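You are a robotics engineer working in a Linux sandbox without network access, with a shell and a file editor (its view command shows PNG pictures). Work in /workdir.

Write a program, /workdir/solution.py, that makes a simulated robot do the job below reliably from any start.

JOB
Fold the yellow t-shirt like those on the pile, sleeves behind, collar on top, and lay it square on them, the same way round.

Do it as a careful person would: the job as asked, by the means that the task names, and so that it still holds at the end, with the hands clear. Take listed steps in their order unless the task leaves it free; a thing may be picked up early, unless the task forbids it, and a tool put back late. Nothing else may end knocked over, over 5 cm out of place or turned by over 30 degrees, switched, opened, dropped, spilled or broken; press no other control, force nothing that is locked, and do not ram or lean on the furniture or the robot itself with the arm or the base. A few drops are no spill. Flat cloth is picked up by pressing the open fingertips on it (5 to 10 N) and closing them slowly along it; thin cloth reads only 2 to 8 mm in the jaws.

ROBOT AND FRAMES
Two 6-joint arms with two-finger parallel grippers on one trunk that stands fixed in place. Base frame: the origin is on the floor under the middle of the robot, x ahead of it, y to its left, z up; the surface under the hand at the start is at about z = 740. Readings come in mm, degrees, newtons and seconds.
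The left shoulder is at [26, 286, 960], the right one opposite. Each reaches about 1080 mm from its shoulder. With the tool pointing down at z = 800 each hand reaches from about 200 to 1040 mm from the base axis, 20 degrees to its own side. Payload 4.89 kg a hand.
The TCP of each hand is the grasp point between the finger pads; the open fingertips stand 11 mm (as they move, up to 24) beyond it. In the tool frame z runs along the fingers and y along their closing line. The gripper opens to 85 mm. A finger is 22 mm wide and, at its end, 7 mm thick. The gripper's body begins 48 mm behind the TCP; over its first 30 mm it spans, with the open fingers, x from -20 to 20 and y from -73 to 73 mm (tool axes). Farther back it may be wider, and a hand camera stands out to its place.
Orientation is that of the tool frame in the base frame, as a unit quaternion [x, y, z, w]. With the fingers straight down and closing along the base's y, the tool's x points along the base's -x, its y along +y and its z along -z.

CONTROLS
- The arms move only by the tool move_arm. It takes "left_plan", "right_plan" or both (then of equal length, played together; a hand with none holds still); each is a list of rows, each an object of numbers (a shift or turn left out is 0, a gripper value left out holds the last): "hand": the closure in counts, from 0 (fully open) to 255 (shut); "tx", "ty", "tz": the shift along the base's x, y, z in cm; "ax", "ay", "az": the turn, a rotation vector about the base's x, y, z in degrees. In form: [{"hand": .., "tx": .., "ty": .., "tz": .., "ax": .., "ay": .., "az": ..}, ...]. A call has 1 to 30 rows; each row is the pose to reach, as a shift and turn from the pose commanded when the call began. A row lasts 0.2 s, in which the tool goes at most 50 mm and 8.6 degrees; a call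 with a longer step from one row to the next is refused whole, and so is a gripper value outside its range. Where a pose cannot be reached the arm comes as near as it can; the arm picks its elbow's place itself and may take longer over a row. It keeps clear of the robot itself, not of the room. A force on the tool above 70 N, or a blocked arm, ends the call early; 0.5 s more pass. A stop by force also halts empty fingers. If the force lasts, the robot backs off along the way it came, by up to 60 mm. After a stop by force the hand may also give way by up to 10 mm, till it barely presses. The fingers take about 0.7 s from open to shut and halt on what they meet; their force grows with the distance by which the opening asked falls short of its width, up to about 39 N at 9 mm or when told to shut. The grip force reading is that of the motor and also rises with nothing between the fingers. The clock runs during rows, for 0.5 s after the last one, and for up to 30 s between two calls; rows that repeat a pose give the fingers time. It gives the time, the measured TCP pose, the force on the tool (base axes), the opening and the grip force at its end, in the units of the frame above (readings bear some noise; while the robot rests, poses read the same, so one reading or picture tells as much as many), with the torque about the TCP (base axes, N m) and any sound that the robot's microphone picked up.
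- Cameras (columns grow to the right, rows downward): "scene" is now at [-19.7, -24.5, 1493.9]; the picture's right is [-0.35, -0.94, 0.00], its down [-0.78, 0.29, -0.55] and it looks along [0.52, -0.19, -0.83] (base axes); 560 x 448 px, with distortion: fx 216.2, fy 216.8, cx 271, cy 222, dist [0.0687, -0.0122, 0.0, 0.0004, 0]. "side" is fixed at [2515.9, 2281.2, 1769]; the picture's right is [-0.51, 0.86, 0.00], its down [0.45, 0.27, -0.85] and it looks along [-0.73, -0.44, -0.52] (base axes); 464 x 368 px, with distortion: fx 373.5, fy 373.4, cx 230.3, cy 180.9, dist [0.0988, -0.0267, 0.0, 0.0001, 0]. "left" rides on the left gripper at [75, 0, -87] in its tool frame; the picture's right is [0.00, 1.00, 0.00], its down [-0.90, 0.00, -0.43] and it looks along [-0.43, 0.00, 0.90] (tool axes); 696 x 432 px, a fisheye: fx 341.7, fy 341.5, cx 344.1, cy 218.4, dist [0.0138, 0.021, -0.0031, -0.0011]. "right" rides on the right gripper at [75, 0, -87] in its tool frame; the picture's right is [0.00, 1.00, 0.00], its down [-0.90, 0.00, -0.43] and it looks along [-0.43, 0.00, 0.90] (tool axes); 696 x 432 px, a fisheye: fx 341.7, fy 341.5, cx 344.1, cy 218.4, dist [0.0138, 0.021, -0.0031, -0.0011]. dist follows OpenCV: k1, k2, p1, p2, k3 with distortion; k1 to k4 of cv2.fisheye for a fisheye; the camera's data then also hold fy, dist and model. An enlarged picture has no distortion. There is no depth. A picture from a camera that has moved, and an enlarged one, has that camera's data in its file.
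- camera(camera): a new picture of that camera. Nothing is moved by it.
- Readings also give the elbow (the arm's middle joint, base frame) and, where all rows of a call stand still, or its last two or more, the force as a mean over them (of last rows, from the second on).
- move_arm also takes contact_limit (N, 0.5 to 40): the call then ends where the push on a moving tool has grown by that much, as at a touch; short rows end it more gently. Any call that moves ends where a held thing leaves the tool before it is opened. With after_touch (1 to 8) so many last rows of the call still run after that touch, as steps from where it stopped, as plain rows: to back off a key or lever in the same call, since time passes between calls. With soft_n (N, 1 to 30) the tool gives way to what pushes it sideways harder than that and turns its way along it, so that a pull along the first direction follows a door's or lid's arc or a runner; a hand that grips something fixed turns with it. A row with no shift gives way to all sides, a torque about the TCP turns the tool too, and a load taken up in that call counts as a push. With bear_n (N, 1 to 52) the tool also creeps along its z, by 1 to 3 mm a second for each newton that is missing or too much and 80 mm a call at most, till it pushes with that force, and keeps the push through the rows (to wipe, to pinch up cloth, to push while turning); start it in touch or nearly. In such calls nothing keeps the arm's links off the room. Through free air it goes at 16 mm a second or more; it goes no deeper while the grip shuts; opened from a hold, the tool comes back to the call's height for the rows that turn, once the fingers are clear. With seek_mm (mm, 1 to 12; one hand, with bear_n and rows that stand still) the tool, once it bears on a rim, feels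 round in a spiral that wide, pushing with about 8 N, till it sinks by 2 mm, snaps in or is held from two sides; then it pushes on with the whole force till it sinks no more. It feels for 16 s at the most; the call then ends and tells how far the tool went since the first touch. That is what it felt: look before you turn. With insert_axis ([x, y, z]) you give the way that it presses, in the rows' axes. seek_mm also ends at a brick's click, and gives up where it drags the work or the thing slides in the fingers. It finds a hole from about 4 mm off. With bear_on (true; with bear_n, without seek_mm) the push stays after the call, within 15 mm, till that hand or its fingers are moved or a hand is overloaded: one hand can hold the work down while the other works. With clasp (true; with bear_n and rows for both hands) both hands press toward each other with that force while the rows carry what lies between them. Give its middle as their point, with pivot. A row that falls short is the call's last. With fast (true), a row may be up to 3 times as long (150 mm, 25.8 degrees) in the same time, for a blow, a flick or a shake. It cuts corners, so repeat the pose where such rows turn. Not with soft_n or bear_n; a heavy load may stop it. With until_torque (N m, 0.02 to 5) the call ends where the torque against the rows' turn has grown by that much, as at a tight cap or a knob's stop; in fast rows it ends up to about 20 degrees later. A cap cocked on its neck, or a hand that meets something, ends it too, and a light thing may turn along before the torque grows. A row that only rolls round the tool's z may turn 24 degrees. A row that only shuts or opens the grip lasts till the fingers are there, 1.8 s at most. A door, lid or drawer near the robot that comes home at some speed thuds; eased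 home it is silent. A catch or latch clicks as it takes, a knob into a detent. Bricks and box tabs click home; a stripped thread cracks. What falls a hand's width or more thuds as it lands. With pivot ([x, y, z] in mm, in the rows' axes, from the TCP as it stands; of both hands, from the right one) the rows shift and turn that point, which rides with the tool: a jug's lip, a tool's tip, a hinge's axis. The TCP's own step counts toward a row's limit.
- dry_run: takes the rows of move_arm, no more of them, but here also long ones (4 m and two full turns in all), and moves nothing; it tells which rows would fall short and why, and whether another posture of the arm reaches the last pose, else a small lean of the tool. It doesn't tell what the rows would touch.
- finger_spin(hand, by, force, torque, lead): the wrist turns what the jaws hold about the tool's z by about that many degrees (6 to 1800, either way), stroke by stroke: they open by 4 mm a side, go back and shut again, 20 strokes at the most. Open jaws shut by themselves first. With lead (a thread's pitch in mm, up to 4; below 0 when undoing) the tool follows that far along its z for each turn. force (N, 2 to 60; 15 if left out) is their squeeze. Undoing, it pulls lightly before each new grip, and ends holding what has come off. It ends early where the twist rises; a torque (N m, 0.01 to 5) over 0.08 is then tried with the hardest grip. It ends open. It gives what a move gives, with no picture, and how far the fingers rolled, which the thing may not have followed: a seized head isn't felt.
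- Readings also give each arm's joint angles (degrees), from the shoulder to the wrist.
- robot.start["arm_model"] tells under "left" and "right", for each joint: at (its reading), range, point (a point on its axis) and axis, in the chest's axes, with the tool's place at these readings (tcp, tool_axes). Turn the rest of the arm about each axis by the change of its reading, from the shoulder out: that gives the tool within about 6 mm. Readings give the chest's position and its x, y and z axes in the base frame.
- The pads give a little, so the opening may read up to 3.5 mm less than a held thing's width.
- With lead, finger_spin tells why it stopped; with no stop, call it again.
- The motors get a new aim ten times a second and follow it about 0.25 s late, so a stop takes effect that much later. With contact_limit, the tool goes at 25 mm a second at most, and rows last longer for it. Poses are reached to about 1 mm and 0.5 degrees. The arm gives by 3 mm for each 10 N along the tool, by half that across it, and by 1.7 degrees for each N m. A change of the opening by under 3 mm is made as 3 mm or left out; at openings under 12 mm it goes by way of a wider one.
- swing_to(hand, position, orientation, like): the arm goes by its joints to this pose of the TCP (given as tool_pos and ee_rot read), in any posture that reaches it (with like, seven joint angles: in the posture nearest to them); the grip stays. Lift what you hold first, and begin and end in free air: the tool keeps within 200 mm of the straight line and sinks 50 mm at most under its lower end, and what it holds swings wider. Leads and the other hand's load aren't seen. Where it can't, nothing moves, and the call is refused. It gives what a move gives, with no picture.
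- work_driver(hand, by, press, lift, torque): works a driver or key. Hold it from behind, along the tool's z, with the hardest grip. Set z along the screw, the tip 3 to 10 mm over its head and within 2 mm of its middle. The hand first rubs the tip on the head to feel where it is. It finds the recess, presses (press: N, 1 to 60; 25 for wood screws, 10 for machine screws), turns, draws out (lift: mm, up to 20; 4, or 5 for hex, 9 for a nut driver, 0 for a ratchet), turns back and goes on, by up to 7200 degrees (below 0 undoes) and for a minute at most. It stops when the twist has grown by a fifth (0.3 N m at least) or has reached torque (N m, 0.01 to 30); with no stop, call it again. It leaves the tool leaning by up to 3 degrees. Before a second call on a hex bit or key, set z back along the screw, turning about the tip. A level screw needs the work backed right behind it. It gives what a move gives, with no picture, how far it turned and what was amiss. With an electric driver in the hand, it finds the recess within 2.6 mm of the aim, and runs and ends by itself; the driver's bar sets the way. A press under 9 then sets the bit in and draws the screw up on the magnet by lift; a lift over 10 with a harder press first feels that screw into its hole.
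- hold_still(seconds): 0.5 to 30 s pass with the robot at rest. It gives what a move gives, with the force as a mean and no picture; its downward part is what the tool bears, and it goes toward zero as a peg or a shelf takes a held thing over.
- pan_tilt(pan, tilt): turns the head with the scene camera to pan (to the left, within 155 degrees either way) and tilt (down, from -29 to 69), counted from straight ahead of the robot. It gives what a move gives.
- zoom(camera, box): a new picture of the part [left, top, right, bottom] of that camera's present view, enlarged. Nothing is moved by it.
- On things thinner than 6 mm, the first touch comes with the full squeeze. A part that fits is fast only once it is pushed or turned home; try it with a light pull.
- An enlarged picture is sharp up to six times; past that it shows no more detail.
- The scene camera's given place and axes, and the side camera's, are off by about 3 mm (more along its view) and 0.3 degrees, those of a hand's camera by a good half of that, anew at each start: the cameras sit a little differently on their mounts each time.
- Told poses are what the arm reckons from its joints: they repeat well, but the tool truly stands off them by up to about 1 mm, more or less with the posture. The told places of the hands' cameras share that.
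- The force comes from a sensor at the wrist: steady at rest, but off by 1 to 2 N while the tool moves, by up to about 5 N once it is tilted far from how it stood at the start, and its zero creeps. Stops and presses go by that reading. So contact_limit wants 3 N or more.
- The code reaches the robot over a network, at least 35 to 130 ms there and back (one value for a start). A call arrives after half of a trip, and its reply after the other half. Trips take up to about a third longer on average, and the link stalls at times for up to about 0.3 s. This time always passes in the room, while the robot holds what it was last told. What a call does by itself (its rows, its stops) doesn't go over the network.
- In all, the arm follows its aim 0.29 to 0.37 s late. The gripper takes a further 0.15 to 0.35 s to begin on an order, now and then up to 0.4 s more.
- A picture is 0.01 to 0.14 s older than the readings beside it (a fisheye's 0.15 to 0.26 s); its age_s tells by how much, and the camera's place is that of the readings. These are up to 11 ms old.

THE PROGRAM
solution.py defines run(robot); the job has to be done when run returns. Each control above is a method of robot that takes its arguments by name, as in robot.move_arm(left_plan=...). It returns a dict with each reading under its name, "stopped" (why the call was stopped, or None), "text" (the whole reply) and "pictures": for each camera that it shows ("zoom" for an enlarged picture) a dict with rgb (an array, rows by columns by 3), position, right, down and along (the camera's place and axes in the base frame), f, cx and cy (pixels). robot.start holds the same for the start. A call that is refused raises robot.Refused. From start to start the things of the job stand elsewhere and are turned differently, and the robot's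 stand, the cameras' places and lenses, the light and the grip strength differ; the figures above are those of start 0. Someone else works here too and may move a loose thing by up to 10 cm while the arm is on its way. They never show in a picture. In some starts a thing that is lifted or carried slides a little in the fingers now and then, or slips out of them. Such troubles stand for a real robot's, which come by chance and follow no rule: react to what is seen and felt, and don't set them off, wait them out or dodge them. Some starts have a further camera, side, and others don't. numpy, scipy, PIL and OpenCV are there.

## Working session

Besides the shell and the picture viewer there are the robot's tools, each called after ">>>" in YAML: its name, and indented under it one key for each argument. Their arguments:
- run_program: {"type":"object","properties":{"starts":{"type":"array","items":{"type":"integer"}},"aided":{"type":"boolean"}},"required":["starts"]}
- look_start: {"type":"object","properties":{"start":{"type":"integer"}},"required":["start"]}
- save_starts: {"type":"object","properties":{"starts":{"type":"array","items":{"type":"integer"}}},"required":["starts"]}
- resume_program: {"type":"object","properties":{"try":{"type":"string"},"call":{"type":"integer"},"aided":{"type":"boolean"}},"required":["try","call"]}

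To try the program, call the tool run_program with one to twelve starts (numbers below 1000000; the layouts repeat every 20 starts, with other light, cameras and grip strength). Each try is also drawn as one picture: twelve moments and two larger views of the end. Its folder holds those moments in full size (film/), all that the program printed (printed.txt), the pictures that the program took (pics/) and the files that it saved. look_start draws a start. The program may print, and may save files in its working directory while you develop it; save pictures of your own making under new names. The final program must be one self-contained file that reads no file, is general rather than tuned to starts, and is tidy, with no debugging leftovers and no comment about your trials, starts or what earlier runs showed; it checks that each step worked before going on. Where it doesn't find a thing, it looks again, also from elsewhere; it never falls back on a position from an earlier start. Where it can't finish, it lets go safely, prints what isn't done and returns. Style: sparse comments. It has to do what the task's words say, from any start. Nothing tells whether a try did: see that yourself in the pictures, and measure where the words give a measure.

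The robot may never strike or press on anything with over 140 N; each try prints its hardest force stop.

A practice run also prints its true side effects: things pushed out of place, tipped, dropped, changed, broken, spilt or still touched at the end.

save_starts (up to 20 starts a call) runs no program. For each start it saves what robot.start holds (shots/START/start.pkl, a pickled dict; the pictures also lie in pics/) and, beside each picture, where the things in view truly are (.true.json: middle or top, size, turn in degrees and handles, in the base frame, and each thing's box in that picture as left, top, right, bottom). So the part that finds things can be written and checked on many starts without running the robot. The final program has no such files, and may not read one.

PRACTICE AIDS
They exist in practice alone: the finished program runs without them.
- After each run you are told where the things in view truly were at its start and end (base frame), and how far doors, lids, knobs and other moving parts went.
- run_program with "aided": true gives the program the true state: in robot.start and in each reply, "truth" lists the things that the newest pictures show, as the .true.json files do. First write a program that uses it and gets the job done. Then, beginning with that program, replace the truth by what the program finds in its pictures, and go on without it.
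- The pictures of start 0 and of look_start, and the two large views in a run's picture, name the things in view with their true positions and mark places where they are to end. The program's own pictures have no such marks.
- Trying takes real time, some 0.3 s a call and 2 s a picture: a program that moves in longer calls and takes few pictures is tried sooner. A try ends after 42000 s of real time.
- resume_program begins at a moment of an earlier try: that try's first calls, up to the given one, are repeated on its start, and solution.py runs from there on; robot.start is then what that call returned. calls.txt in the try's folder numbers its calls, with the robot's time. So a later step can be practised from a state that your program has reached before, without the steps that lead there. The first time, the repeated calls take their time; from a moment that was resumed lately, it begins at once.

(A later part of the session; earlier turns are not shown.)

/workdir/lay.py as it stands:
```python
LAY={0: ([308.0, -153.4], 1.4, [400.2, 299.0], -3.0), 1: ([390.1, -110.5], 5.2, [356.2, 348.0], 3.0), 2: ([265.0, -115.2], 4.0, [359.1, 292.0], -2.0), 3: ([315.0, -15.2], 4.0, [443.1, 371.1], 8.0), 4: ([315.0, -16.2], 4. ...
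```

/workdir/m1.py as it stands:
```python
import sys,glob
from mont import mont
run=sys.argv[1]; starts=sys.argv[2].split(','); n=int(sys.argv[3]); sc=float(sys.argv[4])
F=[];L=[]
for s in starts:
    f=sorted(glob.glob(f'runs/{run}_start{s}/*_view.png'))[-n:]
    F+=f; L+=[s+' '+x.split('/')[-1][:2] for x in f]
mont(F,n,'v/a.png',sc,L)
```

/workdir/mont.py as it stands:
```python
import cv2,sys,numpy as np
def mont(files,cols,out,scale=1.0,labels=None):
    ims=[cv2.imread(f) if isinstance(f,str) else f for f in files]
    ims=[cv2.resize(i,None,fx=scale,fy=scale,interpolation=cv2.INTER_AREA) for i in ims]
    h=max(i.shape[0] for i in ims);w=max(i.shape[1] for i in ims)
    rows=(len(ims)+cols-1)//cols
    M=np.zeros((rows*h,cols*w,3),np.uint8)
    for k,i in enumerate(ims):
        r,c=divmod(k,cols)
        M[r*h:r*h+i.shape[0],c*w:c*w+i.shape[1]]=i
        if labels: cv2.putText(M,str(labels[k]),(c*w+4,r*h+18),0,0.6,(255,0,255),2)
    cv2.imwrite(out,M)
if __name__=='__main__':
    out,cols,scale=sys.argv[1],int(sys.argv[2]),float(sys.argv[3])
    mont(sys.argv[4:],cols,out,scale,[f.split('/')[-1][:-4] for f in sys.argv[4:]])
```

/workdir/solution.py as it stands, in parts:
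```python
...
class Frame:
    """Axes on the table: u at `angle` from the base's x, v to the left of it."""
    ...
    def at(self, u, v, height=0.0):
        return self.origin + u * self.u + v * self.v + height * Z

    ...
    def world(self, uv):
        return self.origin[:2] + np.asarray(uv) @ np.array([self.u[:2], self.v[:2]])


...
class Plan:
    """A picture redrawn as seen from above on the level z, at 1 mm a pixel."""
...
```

>>> run_program:
  starts: [0,1,2,5,9,10,12,13,14,16,17,18]
  aided: true

```text
start 0: the program ran to its end; ended at 60 s after 51 calls; force stops 0; side effects: none; picture: runs/009_start0/film.png
truly, at the start (base frame, mm): yellow t-shirt middle [528.0, -148.0, 742.0], its own corners (two of the hem, then the upper outer ends) [[755.0, 24.0, 742.0], [763.0, -309.0, 742.0], [420.0, -403.0, 743.0], [407.0, 101.0, 743.0]], the middle of its top edge [325.0, -153.0, 742.0], 100% lying open; jam jar middle [543.0, -509.0, 773.0], turned -90.0 degrees; folded t-shirt middle [514.0, 293.0, 771.0], turned -93.0 degrees; folded t-shirt middle [524.0, 293.0, 750.0], turned -95.0 degrees; jam jar middle [543.0, -595.0, 773.0], turned -90.0 degrees; jam jar middle [464.0, -552.0, 773.0], turned -90.0 degrees; jam jar middle [543.0, -681.0, 773.0], turned -90.0 degrees; jam jar middle [464.0, -638.0, 773.0], turned -90.0 degrees; jar clip middle [388.0, -514.0, 760.0], turned -84.0 degrees; washing basket middle [790.0, 265.0, 777.0], turned -88.0 degrees; jar clip middle [388.0, -610.0, 760.0], turned -94.0 degrees
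truly, at the end (base frame, mm): yellow t-shirt middle [535.0, -124.0, 745.0], its own corners (two of the hem, then the upper outer ends) [[747.0, -28.0, 751.0], [766.0, -238.0, 742.0], [465.0, -356.0, 742.0], [418.0, -139.0, 745.0]], the middle of its top edge [332.0, -125.0, 742.0], 77% lying open; jam jar middle [543.0, -509.0, 773.0], turned -90.0 degrees; jam jar middle [464.0, -552.0, 773.0], turned -90.0 degrees; jam jar middle [543.0, -595.0, 773.0], turned -90.0 degrees; jam jar middle [464.0, -638.0, 773.0], turned -90.0 degrees; jam jar middle [543.0, -681.0, 773.0], turned -90.0 degrees; napkin middle [1149.0, -69.0, 860.0], its own corners [[1305.0, -228.0, 861.0], [1307.0, 75.0, 861.0], [1003.0, 83.0, 861.0], [1001.0, -219.0, 861.0]], 100% lying open; jar clip middle [309.0, -658.0, 760.0], turned -87.0 degrees; jar clip middle [388.0, -706.0, 760.0], turned -81.0 degrees
trouble: a move ended 47 mm short (None)

start 1: the program ran to its end; ended at 62 s after 59 calls; force stops 0; side effects: none; picture: runs/009_start1/film.png
truly, at the start (base frame, mm): yellow t-shirt middle [609.0, -91.0, 742.0], its own corners (two of the hem, then the upper outer ends) [[825.0, 96.0, 742.0], [854.0, -236.0, 742.0], [517.0, -352.0, 743.0], [472.0, 151.0, 743.0]], the middle of its top edge [407.0, -109.0, 742.0], 100% lying open; jam jar middle [643.0, -459.0, 773.0], turned -90.0 degrees; jam jar middle [564.0, -502.0, 773.0], turned -90.0 degrees; jam jar middle [643.0, -545.0, 773.0], turned -90.0 degrees; jar clip middle [488.0, -464.0, 760.0], turned -84.0 degrees; jam jar middle [564.0, -588.0, 773.0], turned -90.0 degrees; jar clip middle [488.0, -560.0, 760.0], turned -94.0 degrees; folded t-shirt middle [470.0, 354.0, 771.0], turned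 -87.0 degrees; jam jar middle [643.0, -631.0, 773.0], turned -90.0 degrees; folded t-shirt middle [481.0, 359.0, 750.0], turned -90.0 degrees; jar clip middle [409.0, -512.0, 760.0], turned -97.0 degrees; jar clip middle [488.0, -656.0, 760.0], turned -81.0 degrees; jar clip middle [409.0, -608.0, 760.0], turned -87.0 degrees; washing basket middle [890.0, 315.0, 777.0], turned -88.0 degrees
truly, at the end (base frame, mm): yellow t-shirt middle [609.0, -4.0, 745.0], its own corners (two of the hem, then the upper outer ends) [[811.0, 111.0, 757.0], [830.0, -106.0, 742.0], [594.0, -231.0, 742.0], [509.0, -47.0, 760.0]], the middle of its top edge [414.0, -36.0, 742.0], 73% lying open; jam jar middle [643.0, -459.0, 773.0], turned -90.0 degrees; washing basket middle [890.0, 315.0, 777.0], turned -88.0 degrees; jam jar middle [564.0, -502.0, 773.0], turned -90.0 degrees
trouble: a move ended 135 mm short (None)

start 2: the program ran to its end; ended at 115 s after 94 calls; force stops 0; side effects: none; picture: runs/009_start2/film.png
truly, at the start (base frame, mm): yellow t-shirt middle [484.0, -100.0, 742.0], its own corners (two of the hem, then the upper outer ends) [[703.0, 82.0, 742.0], [727.0, -250.0, 742.0], [387.0, -360.0, 743.0], [352.0, 143.0, 743.0]], the middle of its top edge [282.0, -114.0, 742.0], 100% lying open; jam jar middle [543.0, -509.0, 773.0], turned -90.0 degrees; jam jar middle [543.0, -595.0, 773.0], turned -90.0 degrees; jam jar middle [464.0, -552.0, 773.0], turned -90.0 degrees; folded t-shirt middle [473.0, 288.0, 771.0], turned -92.0 degrees; folded t-shirt middle [483.0, 289.0, 750.0], turned -95.0 degrees; jar clip middle [388.0, -514.0, 760.0], turned -84.0 degrees; jam jar middle [543.0, -681.0, 773.0], turned -90.0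 degrees; jam jar middle [464.0, -638.0, 773.0], turned -90.0 degrees; washing basket middle [790.0, 265.0, 777.0], turned -88.0 degrees; jar clip middle [388.0, -610.0, 760.0], turned -94.0 degrees
truly, at the end (base frame, mm): yellow t-shirt middle [466.0, 293.0, 793.0], its own corners (two of the hem, then the upper outer ends) [[560.0, 378.0, 786.0], [556.0, 209.0, 785.0], [528.0, 314.0, 787.0], [509.0, 271.0, 787.0]], the middle of its top edge [586.0, 300.0, 783.0], 31% lying open; jam jar middle [543.0, -509.0, 773.0], turned -90.0 degrees; jam jar middle [464.0, -552.0, 773.0], turned -90.0 degrees; jam jar middle [543.0, -595.0, 773.0], turned -90.0 degrees; jar clip middle [388.0, -514.0, 760.0], turned -84.0 degrees; washing basket middle [790.0, 265.0, 777.0], turned -88.0 degrees; jam jar middle [464.0, -638.0, 773.0], turned -90.0 degrees; jam jar middle [543.0, -681.0, 773.0], turned -90.0 degrees; jar clip middle [388.0, -610.0, 760.0], turned -94.0 degrees; jar clip middle [309.0, -562.0, 760.0], turned -97.0 degrees; napkin middle [1149.0, -68.0, 860.0], its own corners [[1305.0, -227.0, 861.0], [1307.0, 75.0, 861.0], [1003.0, 84.0, 861.0], [1001.0, -219.0, 861.0]], 100% lying open

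start 5: the program ran to its end; ended at 113 s after 89 calls; force stops 0; side effects: none; picture: runs/009_start5/film.png
truly, at the start (base frame, mm): yellow t-shirt middle [540.0, 2.0, 742.0], its own corners (two of the hem, then the upper outer ends) [[758.0, 185.0, 742.0], [783.0, -147.0, 742.0], [444.0, -259.0, 743.0], [407.0, 245.0, 743.0]], the middle of its top edge [338.0, -14.0, 742.0], 100% lying open; jam jar middle [593.0, -359.0, 773.0], turned -90.0 degrees; jar clip middle [438.0, -364.0, 760.0], turned -84.0 degrees; jam jar middle [514.0, -402.0, 773.0], turned -90.0 degrees; folded t-shirt middle [546.0, 440.0, 771.0], turned -88.0 degrees; folded t-shirt middle [556.0, 444.0, 750.0], turned -91.0 degrees; jam jar middle [593.0, -445.0, 773.0], turned -90.0 degrees; jar clip middle [359.0, -412.0, 760.0], turned -97.0 degrees; jar clip middle [438.0, -460.0, 760.0], turned -94.0 degrees; washing basket middle [840.0, 415.0, 777.0], turned -88.0 degrees; jam jar middle [514.0, -488.0, 773.0], turned -90.0 degrees; jam jar middle [593.0, -531.0, 773.0], turned -90.0 degrees
truly, at the end (base frame, mm): yellow t-shirt middle [526.0, 441.0, 794.0], its own corners (two of the hem, then the upper outer ends) [[600.0, 505.0, 790.0], [597.0, 383.0, 790.0], [593.0, 463.0, 794.0], [568.0, 427.0, 793.0]], the middle of its top edge [655.0, 442.0, 783.0], 32% lying open; jam jar middle [593.0, -359.0, 773.0], turned -90.0 degrees; jam jar middle [514.0, -402.0, 773.0], turned -90.0 degrees; jam jar middle [593.0, -445.0, 773.0], turned -90.0 degrees; jam jar middle [514.0, -488.0, 773.0], turned -90.0 degrees; jar clip middle [438.0, -364.0, 760.0], turned -84.0 degrees; jam jar middle [593.0, -531.0, 773.0], turned -90.0 degrees; jar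 clip middle [438.0, -460.0, 760.0], turned -94.0 degrees; jar clip middle [359.0, -412.0, 760.0], turned -97.0 degrees; jar clip middle [438.0, -556.0, 760.0], turned -81.0 degrees; jar clip middle [359.0, -508.0, 760.0], turned -87.0 degrees

start 9: the program ran to its end; ended at 110 s after 90 calls; force stops 0; side effects: none; picture: runs/009_start9/film.png
truly, at the start (base frame, mm): yellow t-shirt middle [634.0, 0.0, 742.0], its own corners (two of the hem, then the upper outer ends) [[853.0, 182.0, 742.0], [877.0, -150.0, 742.0], [537.0, -260.0, 743.0], [502.0, 243.0, 743.0]], the middle of its top edge [432.0, -15.0, 742.0], 100% lying open; jam jar middle [693.0, -409.0, 773.0], turned -90.0 degrees; folded t-shirt middle [623.0, 394.0, 771.0], turned -88.0 degrees; jar clip middle [538.0, -414.0, 760.0], turned -84.0 degrees; jam jar middle [614.0, -452.0, 773.0], turned -90.0 degrees; folded t-shirt middle [634.0, 399.0, 750.0], turned -90.0 degrees; jam jar middle [693.0, -495.0, 773.0], turned -90.0 degrees; jar clip middle [459.0, -462.0, 760.0], turned -97.0 degrees; jar clip middle [538.0, -510.0, 760.0], turned -94.0 degrees; jam jar middle [614.0, -538.0, 773.0], turned -90.0 degrees
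truly, at the end (base frame, mm): yellow t-shirt middle [604.0, 392.0, 794.0], its own corners (two of the hem, then the upper outer ends) [[677.0, 470.0, 790.0], [677.0, 337.0, 788.0], [653.0, 426.0, 793.0], [658.0, 363.0, 787.0]], the middle of its top edge [732.0, 386.0, 783.0], 32% lying open; jam jar middle [693.0, -409.0, 773.0], turned -90.0 degrees; jam jar middle [614.0, -452.0, 773.0], turned -90.0 degrees; jar clip middle [538.0, -414.0, 760.0], turned -84.0 degrees; jam jar middle [693.0, -495.0, 773.0], turned -90.0 degrees; jar clip middle [538.0, -510.0, 760.0], turned -94.0 degrees; jar clip middle [459.0, -462.0, 760.0], turned -97.0 degrees; jam jar middle [614.0, -538.0, 773.0], turned -90.0 degrees; jam jar middle [693.0, -581.0, 773.0], turned -90.0 degrees; jar clip middle [459.0, -558.0, 760.0], turned -87.0 degrees; jar clip middle [538.0, -606.0, 760.0], turned -81.0 degrees

start 10: the program ran to its end; ended at 26 s after 27 calls; force stops 1, the hardest at 70 N; side effects: child tee is still touched; picture: runs/009_start10/film.png
truly, at the start (base frame, mm): yellow t-shirt middle [584.0, -100.0, 742.0], its own corners (two of the hem, then the upper outer ends) [[803.0, 82.0, 742.0], [827.0, -250.0, 742.0], [487.0, -360.0, 743.0], [452.0, 143.0, 743.0]], the middle of its top edge [382.0, -115.0, 742.0], 100% lying open; folded t-shirt middle [480.0, 262.0, 771.0], turned -75.0 degrees; folded t-shirt middle [490.0, 274.0, 750.0], turned -78.0 degrees; jar clip middle [488.0, -514.0, 760.0], turned -84.0 degrees; jam jar middle [643.0, -509.0, 773.0], turned -90.0 degrees; jam jar middle [564.0, -552.0, 773.0], turned -90.0 degrees; jar clip middle [409.0, -562.0, 760.0], turned -97.0 degrees; jam jar middle [643.0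, -595.0, 773.0], turned -90.0 degrees; jar clip middle [488.0, -610.0, 760.0], turned -94.0 degrees; washing basket middle [890.0, 265.0, 777.0], turned -88.0 degrees; jam jar middle [564.0, -638.0, 773.0], turned -90.0 degrees
truly, at the end (base frame, mm): yellow t-shirt middle [589.0, -128.0, 745.0], its own corners (two of the hem, then the upper outer ends) [[804.0, -24.0, 754.0], [831.0, -245.0, 742.0], [492.0, -359.0, 742.0], [461.0, -100.0, 770.0]], the middle of its top edge [388.0, -115.0, 742.0], 80% lying open; washing basket middle [890.0, 265.0, 777.0], turned -88.0 degrees; folded t-shirt middle [480.0, 262.0, 771.0], turned -75.0 degrees; folded t-shirt middle [490.0, 274.0, 750.0], turned -78.0 degrees; jam jar middle [643.0, -509.0, 773.0], turned -90.0 degrees; jam jar middle [564.0, -552.0, 773.0], turned -90.0 degrees
trouble: a move ended 3 mm short (stopped in row 14 (right hand): the force on the tool passed its limit at 70 N (the readings are from after the stop); the commanded pose is now the measured one)

start 12: the program ran to its end; ended at 58 s after 51 calls; force stops 0; side effects: none; picture: runs/009_start12/film.png
truly, at the start (base frame, mm): yellow t-shirt middle [544.0, -67.0, 742.0], its own corners (two of the hem, then the upper outer ends) [[755.0, 126.0, 742.0], [793.0, -205.0, 742.0], [459.0, -330.0, 743.0], [401.0, 171.0, 743.0]], the middle of its top edge [343.0, -90.0, 742.0], 100% lying open; washing basket middle [840.0, 365.0, 777.0], turned -88.0 degrees; jam jar middle [593.0, -409.0, 773.0], turned -90.0 degrees; jam jar middle [593.0, -495.0, 773.0], turned -90.0 degrees; folded t-shirt middle [422.0, 374.0, 771.0], turned -98.0 degrees; folded t-shirt middle [432.0, 371.0, 750.0], turned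 -100.0 degrees; jam jar middle [514.0, -452.0, 773.0], turned -90.0 degrees; jam jar middle [593.0, -581.0, 773.0], turned -90.0 degrees; jam jar middle [514.0, -538.0, 773.0], turned -90.0 degrees; jar clip middle [438.0, -414.0, 760.0], turned -84.0 degrees; jar clip middle [438.0, -510.0, 760.0], turned -94.0 degrees
truly, at the end (base frame, mm): yellow t-shirt middle [547.0, -41.0, 745.0], its own corners (two of the hem, then the upper outer ends) [[752.0, 85.0, 754.0], [786.0, -138.0, 742.0], [497.0, -282.0, 742.0], [454.0, -49.0, 772.0]], the middle of its top edge [346.0, -62.0, 742.0], 79% lying open; jam jar middle [593.0, -409.0, 773.0], turned -90.0 degrees; jar clip middle [438.0, -414.0, 760.0], turned -84.0 degrees; jam jar middle [593.0, -495.0, 773.0], turned -90.0 degrees; jam jar middle [593.0, -581.0, 773.0], turned -90.0 degrees; jar clip middle [359.0, -558.0, 760.0], turned -87.0 degrees; jar clip middle [438.0, -606.0, 760.0], turned -81.0 degrees; napkin middle [1199.0, 32.0, 860.0], its own corners [[1355.0, -127.0, 861.0], [1357.0, 176.0, 861.0], [1053.0, 184.0, 861.0], [1051.0, -119.0, 861.0]], 100% lying open
trouble: a move ended 48 mm short (None)

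start 13: the program ran to its end; ended at 65 s after 72 calls; force stops 0; side effects: none; picture: runs/009_start13/film.png
truly, at the start (base frame, mm): yellow t-shirt middle [589.0, -148.0, 742.0], its own corners (two of the hem, then the upper outer ends) [[804.0, 40.0, 742.0], [835.0, -292.0, 742.0], [498.0, -409.0, 743.0], [451.0, 93.0, 743.0]], the middle of its top edge [387.0, -166.0, 742.0], 100% lying open; jam jar middle [593.0, -509.0, 773.0], turned -90.0 degrees; jam jar middle [593.0, -595.0, 773.0], turned -90.0 degrees; jam jar middle [514.0, -552.0, 773.0], turned -90.0 degrees; folded t-shirt middle [499.0, 282.0, 771.0], turned -88.0 degrees; folded t-shirt middle [510.0, 287.0, 750.0], turned -90.0 degrees; washing basket middle [840.0, 265.0, 777.0], turned -88.0 degrees; jar clip middle [438.0, -514.0, 760.0], turned -84.0 degrees; jam jar middle [593.0, -681.0, 773.0], turned -90.0 degrees; jam jar middle [514.0, -638.0, 773.0], turned -90.0 degrees; jar clip middle [438.0, -610.0, 760.0], turned -94.0 degrees; jar clip middle [359.0, -562.0, 760.0], turned -97.0 degrees
truly, at the end (base frame, mm): yellow t-shirt middle [574.0, 49.0, 747.0], its own corners (two of the hem, then the upper outer ends) [[745.0, 158.0, 761.0], [780.0, -18.0, 742.0], [640.0, -153.0, 742.0], [496.0, -19.0, 751.0]], the middle of its top edge [404.0, -34.0, 742.0], 65% lying open; washing basket middle [840.0, 265.0, 777.0], turned -88.0 degrees; jam jar middle [593.0, -509.0, 773.0], turned -90.0 degrees; folded t-shirt middle [499.0, 282.0, 771.0], turned -88.0 degrees; jar clip middle [438.0, -514.0, 760.0], turned -84.0 degrees; napkin middle [1199.0, -69.0, 860.0], its own corners [[1355.0, -228.0, 861.0], [1357.0, 75.0, 861.0], [1053.0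, 83.0, 861.0], [1051.0, -219.0, 861.0]], 100% lying open; folded t-shirt middle [510.0, 287.0, 750.0], turned -90.0 degrees; jam jar middle [514.0, -552.0, 773.0], turned -90.0 degrees
trouble: edge not found

start 14: the program ran to its end; ended at 115 s after 90 calls; force stops 0; side effects: none; picture: runs/009_start14/film.png
truly, at the start (base frame, mm): yellow t-shirt middle [568.0, 45.0, 742.0], its own corners (two of the hem, then the upper outer ends) [[768.0, 248.0, 742.0], [824.0, -80.0, 742.0], [497.0, -223.0, 743.0], [412.0, 275.0, 743.0]], the middle of its top edge [368.0, 11.0, 742.0], 100% lying open; folded t-shirt middle [528.0, 469.0, 771.0], turned -86.0 degrees; jam jar middle [643.0, -309.0, 773.0], turned -90.0 degrees; folded t-shirt middle [541.0, 476.0, 750.0], turned -88.0 degrees; jam jar middle [564.0, -352.0, 773.0], turned -90.0 degrees; jam jar middle [643.0, -395.0, 773.0], turned -90.0 degrees; jar clip middle [488.0, -313.0, 760.0], turned -84.0 degrees; washing basket middle [890.0, 465.0, 777.0], turned -88.0 degrees; jam jar middle [564.0, -438.0, 773.0], turned -90.0 degrees; jar clip middle [488.0, -410.0, 760.0], turned -94.0 degrees; jam jar middle [643.0, -481.0, 773.0], turned -90.0 degrees; jar clip middle [409.0, -362.0, 760.0], turned -97.0 degrees
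truly, at the end (base frame, mm): yellow t-shirt middle [512.0, 476.0, 794.0], its own corners (two of the hem, then the upper outer ends) [[595.0, 548.0, 787.0], [609.0, 406.0, 785.0], [566.0, 514.0, 800.0], [546.0, 454.0, 786.0]], the middle of its top edge [631.0, 496.0, 783.0], 31% lying open; jam jar middle [564.0, -352.0, 773.0], turned -90.0 degrees; jam jar middle [643.0, -309.0, 773.0], turned -90.0 degrees; jam jar middle [643.0, -395.0, 773.0], turned -90.0 degrees; jam jar middle [564.0, -438.0, 773.0], turned -90.0 degrees; jar clip middle [488.0, -313.0, 760.0], turned -84.0 degrees; jar clip middle [488.0, -410.0, 760.0], turned -94.0 degrees; jam jar middle [643.0, -481.0, 773.0], turned -90.0 degrees; jar clip middle [409.0, -362.0, 760.0], turned -97.0 degrees; jar clip middle [488.0, -506.0, 760.0], turned -81.0 degrees; jar clip middle [409.0, -458.0, 760.0], turned -87.0 degrees; cooker rack middle [520.0, -680.0, 761.0], turned -90.0 degrees; leaflet middle [819.0, -680.0, 873.0], turned -90.0 degrees

start 16: the program ran to its end; ended at 115 s after 92 calls; force stops 0; side effects: none; picture: runs/009_start16/film.png
truly, at the start (base frame, mm): yellow t-shirt middle [645.0, -53.0, 742.0], its own corners (two of the hem, then the upper outer ends) [[876.0, 114.0, 742.0], [877.0, -219.0, 742.0], [531.0, -306.0, 743.0], [530.0, 199.0, 743.0]], the middle of its top edge [442.0, -53.0, 742.0], 100% lying open; folded t-shirt middle [659.0, 362.0, 771.0], turned -94.0 degrees; folded t-shirt middle [669.0, 361.0, 750.0], turned -97.0 degrees; jam jar middle [693.0, -409.0, 773.0], turned -90.0 degrees; jam jar middle [614.0, -452.0, 773.0], turned -90.0 degrees; jar clip middle [538.0, -414.0, 760.0], turned -84.0 degrees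; jam jar middle [693.0, -495.0, 773.0], turned -90.0 degrees; jam jar middle [614.0, -538.0, 773.0], turned -90.0 degrees; jar clip middle [538.0, -510.0, 760.0], turned -94.0 degrees; jar clip middle [459.0, -462.0, 760.0], turned -97.0 degrees; jam jar middle [693.0, -581.0, 773.0], turned -90.0 degrees
truly, at the end (base frame, mm): yellow t-shirt middle [642.0, 363.0, 794.0], its own corners (two of the hem, then the upper outer ends) [[719.0, 432.0, 789.0], [713.0, 271.0, 790.0], [714.0, 381.0, 786.0], [675.0, 360.0, 789.0]], the middle of its top edge [771.0, 377.0, 783.0], 33% lying open; jam jar middle [693.0, -409.0, 773.0], turned -90.0 degrees; jam jar middle [614.0, -452.0, 773.0], turned -90.0 degrees; jar clip middle [538.0, -414.0, 760.0], turned -84.0 degrees; jam jar middle [693.0, -495.0, 773.0], turned -90.0 degrees; jar clip middle [538.0, -510.0, 760.0], turned -94.0 degrees; jar clip middle [459.0, -462.0, 760.0], turned -97.0 degrees; jam jar middle [614.0, -538.0, 773.0], turned -90.0 degrees; jam jar middle [693.0, -581.0, 773.0], turned -90.0 degrees; jar clip middle [459.0, -558.0, 760.0], turned -87.0 degrees; jar clip middle [538.0, -606.0, 760.0], turned -81.0 degrees

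start 17: the program ran to its end; ended at 115 s after 91 calls; force stops 0; side effects: none; picture: runs/009_start17/film.png
truly, at the start (base frame, mm): yellow t-shirt middle [559.0, 63.0, 742.0], its own corners (two of the hem, then the upper outer ends) [[778.0, 245.0, 742.0], [802.0, -87.0, 742.0], [462.0, -197.0, 742.0], [427.0, 306.0, 742.0]], the middle of its top edge [357.0, 48.0, 742.0], 100% lying open; folded t-shirt middle [516.0, 494.0, 771.0], turned -87.0 degrees; folded t-shirt middle [527.0, 499.0, 750.0], turned -90.0 degrees; jam jar middle [593.0, -309.0, 773.0], turned -90.0 degrees; jar clip middle [438.0, -314.0, 760.0], turned -84.0 degrees; jam jar middle [514.0, -352.0, 773.0], turned -90.0 degrees; jam jar middle [593.0, -395.0, 773.0], turned -90.0 degrees; jar clip middle [359.0, -362.0, 760.0], turned -97.0 degrees; jar clip middle [438.0, -410.0, 760.0], turned -94.0 degrees; jam jar middle [514.0, -438.0, 773.0], turned -90.0 degrees
truly, at the end (base frame, mm): yellow t-shirt middle [474.0, 495.0, 791.0], its own corners (two of the hem, then the upper outer ends) [[536.0, 622.0, 749.0], [547.0, 440.0, 797.0], [509.0, 526.0, 793.0], [508.0, 475.0, 787.0]], the middle of its top edge [602.0, 484.0, 783.0], 32% lying open; jam jar middle [593.0, -309.0, 773.0], turned -90.0 degrees; jam jar middle [593.0, -395.0, 773.0], turned -90.0 degrees; jam jar middle [514.0, -352.0, 773.0], turned -90.0 degrees; jam jar middle [514.0, -438.0, 773.0], turned -90.0 degrees; jam jar middle [593.0, -481.0, 773.0], turned -90.0 degrees; jar clip middle [438.0, -314.0, 760.0], turned -84.0 degrees; jar clip middle [438.0, -410.0, 760.0], turned -94.0 degrees; jar clip middle [438.0, -506.0, 760.0], turned -81.0 degrees; jar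 clip middle [359.0, -362.0, 760.0], turned -97.0 degrees; jar clip middle [359.0, -458.0, 760.0], turned -87.0 degrees; leaflet middle [769.0, -680.0, 873.0], turned -90.0 degrees

start 18: the program ran to its end; ended at 120 s after 100 calls; force stops 0; side effects: none; picture: runs/009_start18/film.png
truly, at the start (base frame, mm): yellow t-shirt middle [534.0, 50.0, 742.0], its own corners (two of the hem, then the upper outer ends) [[753.0, 232.0, 742.0], [777.0, -100.0, 742.0], [437.0, -210.0, 743.0], [402.0, 293.0, 743.0]], the middle of its top edge [332.0, 35.0, 742.0], 100% lying open; jam jar middle [593.0, -359.0, 773.0], turned -90.0 degrees; jar clip middle [438.0, -364.0, 760.0], turned -84.0 degrees; jam jar middle [514.0, -402.0, 773.0], turned -90.0 degrees; folded t-shirt middle [514.0, 406.0, 771.0], turned -79.0 degrees; folded t-shirt middle [525.0, 419.0, 750.0], turned -81.0 degrees; jam jar middle [593.0, -445.0, 773.0], turned -90.0 degrees; jar clip middle [359.0, -412.0, 760.0], turned -97.0 degrees; jar clip middle [438.0, -460.0, 760.0], turned -94.0 degrees; jam jar middle [514.0, -488.0, 773.0], turned -90.0 degrees; jam jar middle [593.0, -531.0, 773.0], turned -90.0 degrees; washing basket middle [840.0, 415.0, 777.0], turned -88.0 degrees; jar clip middle [359.0, -508.0, 760.0], turned -87.0 degrees
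truly, at the end (base frame, mm): yellow t-shirt middle [493.0, 404.0, 794.0], its own corners (two of the hem, then the upper outer ends) [[551.0, 503.0, 788.0], [581.0, 339.0, 789.0], [543.0, 443.0, 796.0], [555.0, 396.0, 788.0]], the middle of its top edge [616.0, 426.0, 783.0], 33% lying open; jam jar middle [593.0, -359.0, 773.0], turned -90.0 degrees; jam jar middle [514.0, -402.0, 773.0], turned -90.0 degrees; jam jar middle [593.0, -445.0, 773.0], turned -90.0 degrees; jar clip middle [438.0, -364.0, 760.0], turned -84.0 degrees; jam jar middle [514.0, -488.0, 773.0], turned -90.0 degrees; jam jar middle [593.0, -531.0, 773.0], turned -90.0 degrees; jar clip middle [438.0, -460.0, 760.0], turned -94.0 degrees; jar clip middle [359.0, -412.0, 760.0], turned -97.0 degrees; jar clip middle [438.0, -556.0, 760.0], turned -81.0 degrees; jar clip middle [359.0, -508.0, 760.0], turned -87.0 degrees
```

```bash
cd /workdir; python3 m1.py 009 2,5,9,14,16,17,18 7 0.47; for s in 2 5 9 14 16 17 18; do echo $s $(grep -A1 -E '^(end|final)' runs/009_start$s/log.txt | grep '  T' | awk '{print $NF}') $(grep -E '^(option)' runs/009_start$s/log.txt | awk '{print $2}') $(grep -E '^(result)' runs/009_start$s/log.txt) $(grep -E '^(bundle)' runs/009_start$s/log.txt | sed 's/.*\]//' | awk '{printf "%.0f %.0f %.0f",$2,$3,$4}'); done
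```

```text
2 768.0 770.0 777.0 816.0 0 0 3 4 result [ -3. -107.] [237. 117.] -0.6 240 207 230 199 25
5 765.0 773.0 779.0 820.0 0 0 0 2 result [ -21. -111.] [229. 105.] -2.1 248 204 240 199 15
9 773.0 772.0 772.0 816.0 0 0 0 3 result [ -15. -109.] [236. 106.] -0.7 249 203 246 197 19
14 764.0 775.0 777.0 816.0 0 0 0 3 result [ -11. -105.] [231. 108.] 0.4 239 201 231 195 17
16 779.0 778.0 778.0 817.0 0 3 0 2 result [ -19. -111.] [240. 106.] 0.8 255 209 246 197 23
17 765.0 775.0 776.0 819.0 0 0 0 4 result [ -26. -107.] [213. 111.] 0.2 238 207 238 199 12
18 764.0 779.0 778.0 817.0 0 0 1 4 result [ -21. -113.] [230. 107.] -1.5 250 211 246 196 -3
```

View /workdir/v/a.png

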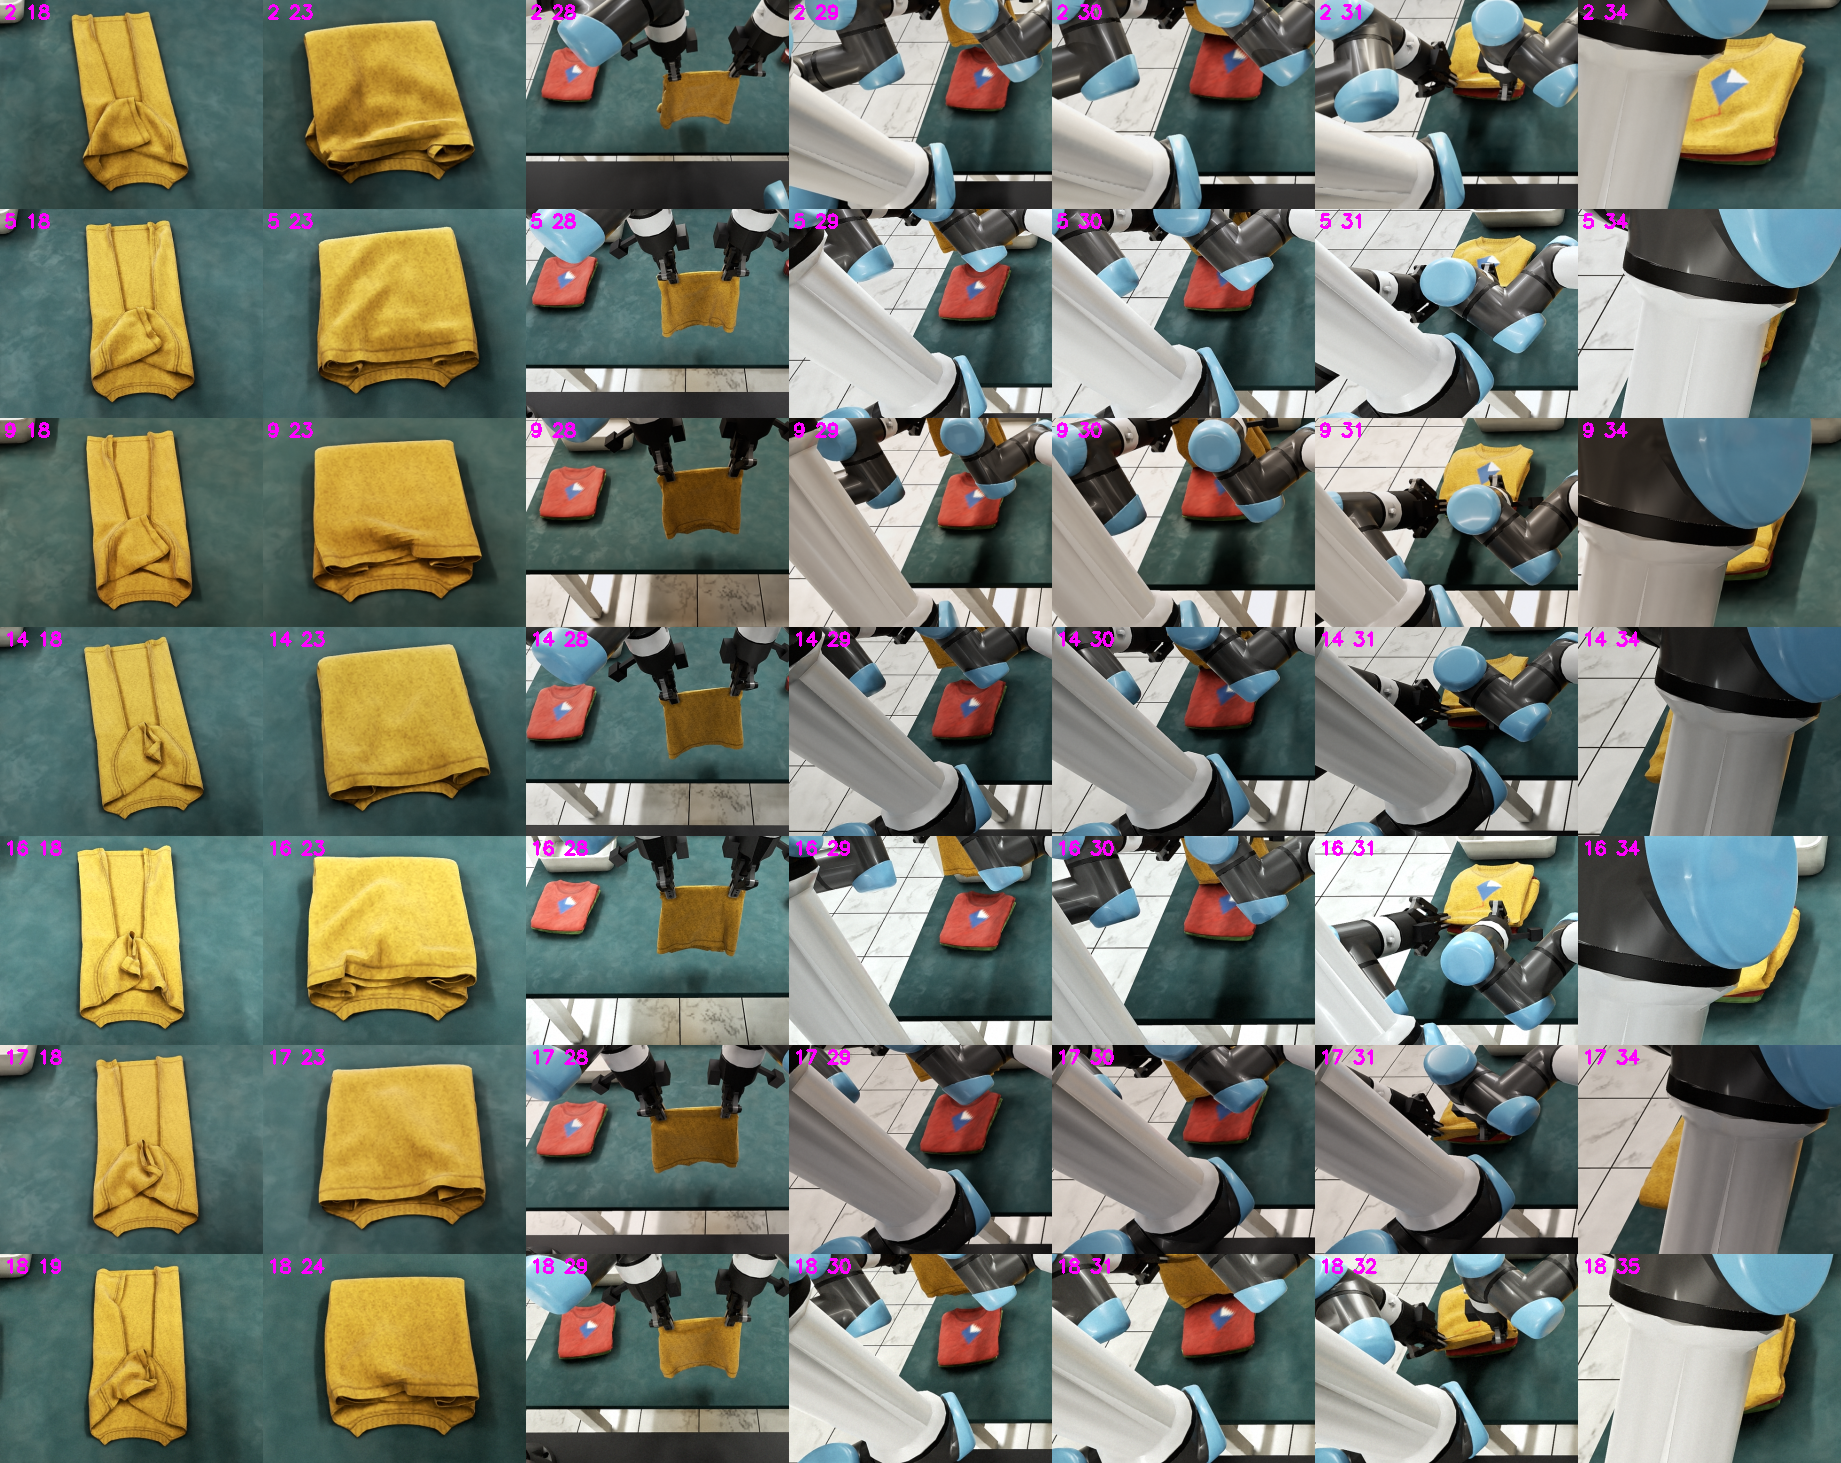

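```bash
cd /workdir && cat > m3.py <<'E'
import sys,glob,pickle,re
from solution import *
from mont import mont
from lay import LAY
run=sys.argv[1]; starts=sys.argv[2].split(',')
A=[];B=[];L=[]
for s in starts:
    ob=sorted(glob.glob(f'runs/{run}_start{s}/*_oblique.png'))
    if not ob: continue
    pic=pickle.load(open(sorted(glob.glob(f'runs/{run}_start{s}/*_left.pkl'))[-1],'rb'))
    f=Frame(*LAY[int(s)%20][2:]); c=f.at(114,0)
    p=Plan(pic,800,c-150,c+150); im=np.ascontiguousarray(p.rgb[...,::-1])
    box=(f.world(np.array([[0,-94.5],[229,-94.5],[229,94.5],[0,94.5]]))-p.low).round().astype(np.int32)
    cv2.polylines(im,[box],True,(255,0,0),1)
    A.append(np.ascontiguousarray(im.transpose(1,0,2)[::-1,::-1])); B.append(cv2.imread(ob[-1])[20:320,200:500][::-1,::-1].copy()); L.append(s)
n=min(len(A),6)
rows=[];lab=[]
for i in range(0,len(A),n):
    pad=[np.zeros_like(A[0])]*(n-len(A[i:i+n]))
    rows+=A[i:i+n]+pad+B[i:i+n]+pad; lab+=(L[i:i+n]+['']*len(pad))*2
mont(rows,n,'v/a.png',1,lab)
E
python3 m3.py 009 2,5,9,14,16,17; python3 mont.py v/b.png 6 0.5 $(for s in 0 1 12 13; do ls runs/009_start$s/*view.png | tail -n +2; done) $(ls runs/009_start18/*view.png | sed -n 2,3p); for s in 0 1 12 13 18 10; do echo == $s; grep -E '^(first|after|slid)' runs/009_start$s/log.txt | cut -c1-170; done
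```

```text
== 0
first 1 {-1: 15, 1: 0}
after 1 1.0 [2.33086141 7.11662816 0.        ] -0.2660952032227233 [89, 92, 92, 97, 104]
slide t 38.4 | l [599.5, 329.8, 1009.6] F[0.1, 0.0, 0.3] w55.3 g0.0 | r [588.3, -148.0, 760.8] F[-0.4, -0.2, 4.6] w59.9 g1.3
slid t 39.5 | l [599.5, 329.7, 1009.6] F[-0.1, -0.2, -0.2] w55.3 g0.0 | r [588.1, -122.6, 761.0] F[0.7, -1.3, 3.4] w59.9 g0.8
after slide 25 0.77491961414791 [4.5088442 6.4159354 0.       ] 2.9175503062932577 [89, 88, 86, 88, 91]
slide t 50.1 | l [599.6, 329.8, 1009.6] F[0.1, -0.2, 0.0] w55.3 g0.1 | r [592.2, -127.0, 761.0] F[0.2, 0.3, 4.1] w59.9 g0.9
slid t 51.4 | l [599.6, 329.8, 1009.6] F[0.0, -0.2, 0.1] w55.3 g0.1 | r [589.4, -87.6, 761.0] F[0.8, -0.9, 3.2] w59.9 g1.0
after slide 40 0.7106109324758842 [ 1.05529451 15.78415033  0.        ] 4.968509949956168 [90, 87, 82, 81, 81]
== 1
first 1 {-1: 60, 1: 0}
after 1 0.9836601307189542 [2.47996388 5.21132102 0.        ] 0.017080364526529834 [94, 87, 89, 94, 99]
slide t 39.2 | l [599.9, 330.4, 1009.6] F[-0.1, -0.4, -0.3] w54.8 g0.0 | r [642.7, -90.1, 761.0] F[-0.7, -0.8, 5.5] w60.7 g2.0
slid t 41.0 | l [599.9, 330.4, 1009.6] F[0.0, -0.5, -0.1] w54.8 g0.1 | r [636.5, -21.5, 761.3] F[0.7, -2.1, 4.7] w60.7 g0.9
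after slide 70 0.6895424836601307 [ 4.39835519 38.87563122  0.        ] 5.51538589703314 [96, 88, 82, 77, 73]
slide t 52.5 | l [599.7, 330.4, 1009.8] F[0.2, -0.3, -0.2] w54.8 g0.1 | r [644.7, -27.2, 761.3] F[-0.7, -0.4, 4.6] w60.7 g1.2
slid t 54.2 | l [599.7, 330.4, 1009.7] F[0.0, 0.2, -0.1] w54.8 g0.0 | r [632.1, 40.8, 761.2] F[0.5, -2.1, 4.6] w60.7 g0.9
after slide 70 0.46078431372549017 [ 0.86106038 31.24115128  0.        ] 7.929482240399304 [93, 85, 77, 65, 55]
== 12
first 1 {-1: 15, 1: 0}
after 1 1.0 [1.19717915 6.65040051 0.        ] -0.3099110066782158 [102, 99, 101, 103, 104]
slide t 36.5 | l [600.2, 330.6, 1009.8] F[-0.9, -0.5, -0.2] w54.9 g0.0 | r [603.9, -57.3, 761.2] F[-0.1, -0.9, 4.9] w59.9 g1.0
slid t 37.6 | l [600.2, 330.5, 1009.8] F[-1.0, -0.6, -0.4] w54.9 g0.0 | r [601.3, -33.7, 761.3] F[0.3, -1.7, 4.2] w60.5 g1.4
after slide 25 0.8306188925081434 [1.70710832 6.78085902 0.        ] 2.774826501542914 [100, 98, 100, 101, 100]
slide t 48.3 | l [600.3, 330.5, 1009.9] F[-0.8, -0.2, 0.1] w54.9 g0.0 | r [604.4, -36.5, 761.1] F[-0.4, -0.2, 4.8] w59.9 g0.7
slid t 49.6 | l [600.4, 330.5, 1009.8] F[-0.7, 0.0, 0.1] w54.9 g0.1 | r [597.8, 2.0, 761.0] F[0.6, -2.3, 4.8] w60.5 g1.0
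after slide 40 0.6970684039087948 [ 0.75955821 15.47259561  0.        ] 5.086176626862494 [98, 94, 92, 89, 83]
== 13
first 1 {-1: 105, 1: 0}
after 1 0.9967637540453075 [2.64262108 6.88054846 0.        ] -0.27587421210142615 [93, 88, 90, 94, 97]
slide t 38.6 | l [599.9, 330.5, 1009.8] F[0.6, -0.2, 0.8] w55.6 g0.1 | r [650.9, -145.6, 760.9] F[0.3, -0.9, 4.7] w60.4 g0.7
slid t 40.9 | l [599.9, 330.5, 1009.7] F[0.5, -0.1, 0.7] w55.6 g0.0 | r [640.5, -31.0, 761.4] F[0.8, -1.4, 3.9] w60.4 g0.8
after slide 115 0.47249190938511326 [10.84130715 52.05906576  0.        ] 12.094573649231231 [89, 86, 83, 78, 69]
slide t 52.8 | l [599.9, 330.4, 1009.8] F[0.1, -0.9, 1.0] w55.6 g0.0 | r [652.1, -34.2, 761.0] F[-0.3, -0.3, 5.3] w60.4 g1.5
slid t 55.8 | l [599.9, 330.5, 1009.7] F[0.2, -0.6, 0.8] w55.6 g0.1 | r [605.0, 117.9, 761.0] F[1.4, -1.3, 3.1] w60.4 g0.4
after slide 160 0.2686084142394822 [-35.28755182 166.62677087   0.        ] -4.332216150356741 [4, 35, 63, 65, 47]
== 18
first -1 {-1: 0, 1: 30}
after 1 0.9905660377358491 [ 2.73204129 -6.05324327  0.        ] 0.34456226542515456 [91, 90, 92, 96, 101]
slide t 36.7 | l [595.0, 55.1, 761.4] F[-0.1, -0.1, 5.1] w60.8 g0.4 | r [600.1, -329.8, 1009.7] F[0.3, -0.3, 0.0] w55.5 g0.0
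slid t 38.0 | l [597.7, 15.6, 761.3] F[-0.1, 1.6, 3.8] w60.8 g1.1 | r [600.1, -329.8, 1009.7] F[0.3, -0.4, 0.0] w55.5 g0.1
after slide 40 0.7389937106918238 [  5.57892486 -10.73351512   0.        ] -5.0188541026122495 [89, 89, 87, 86, 86]
after 2 0.654320987654321 [-0.07021182  6.98213288  0.        ] -0.33828998324091186 [(-93, 85), (-94, 91), (-92, 97), (-90, 104), (-88, 107)]
== 10
first 1 {-1: 45, 1: 15}
```

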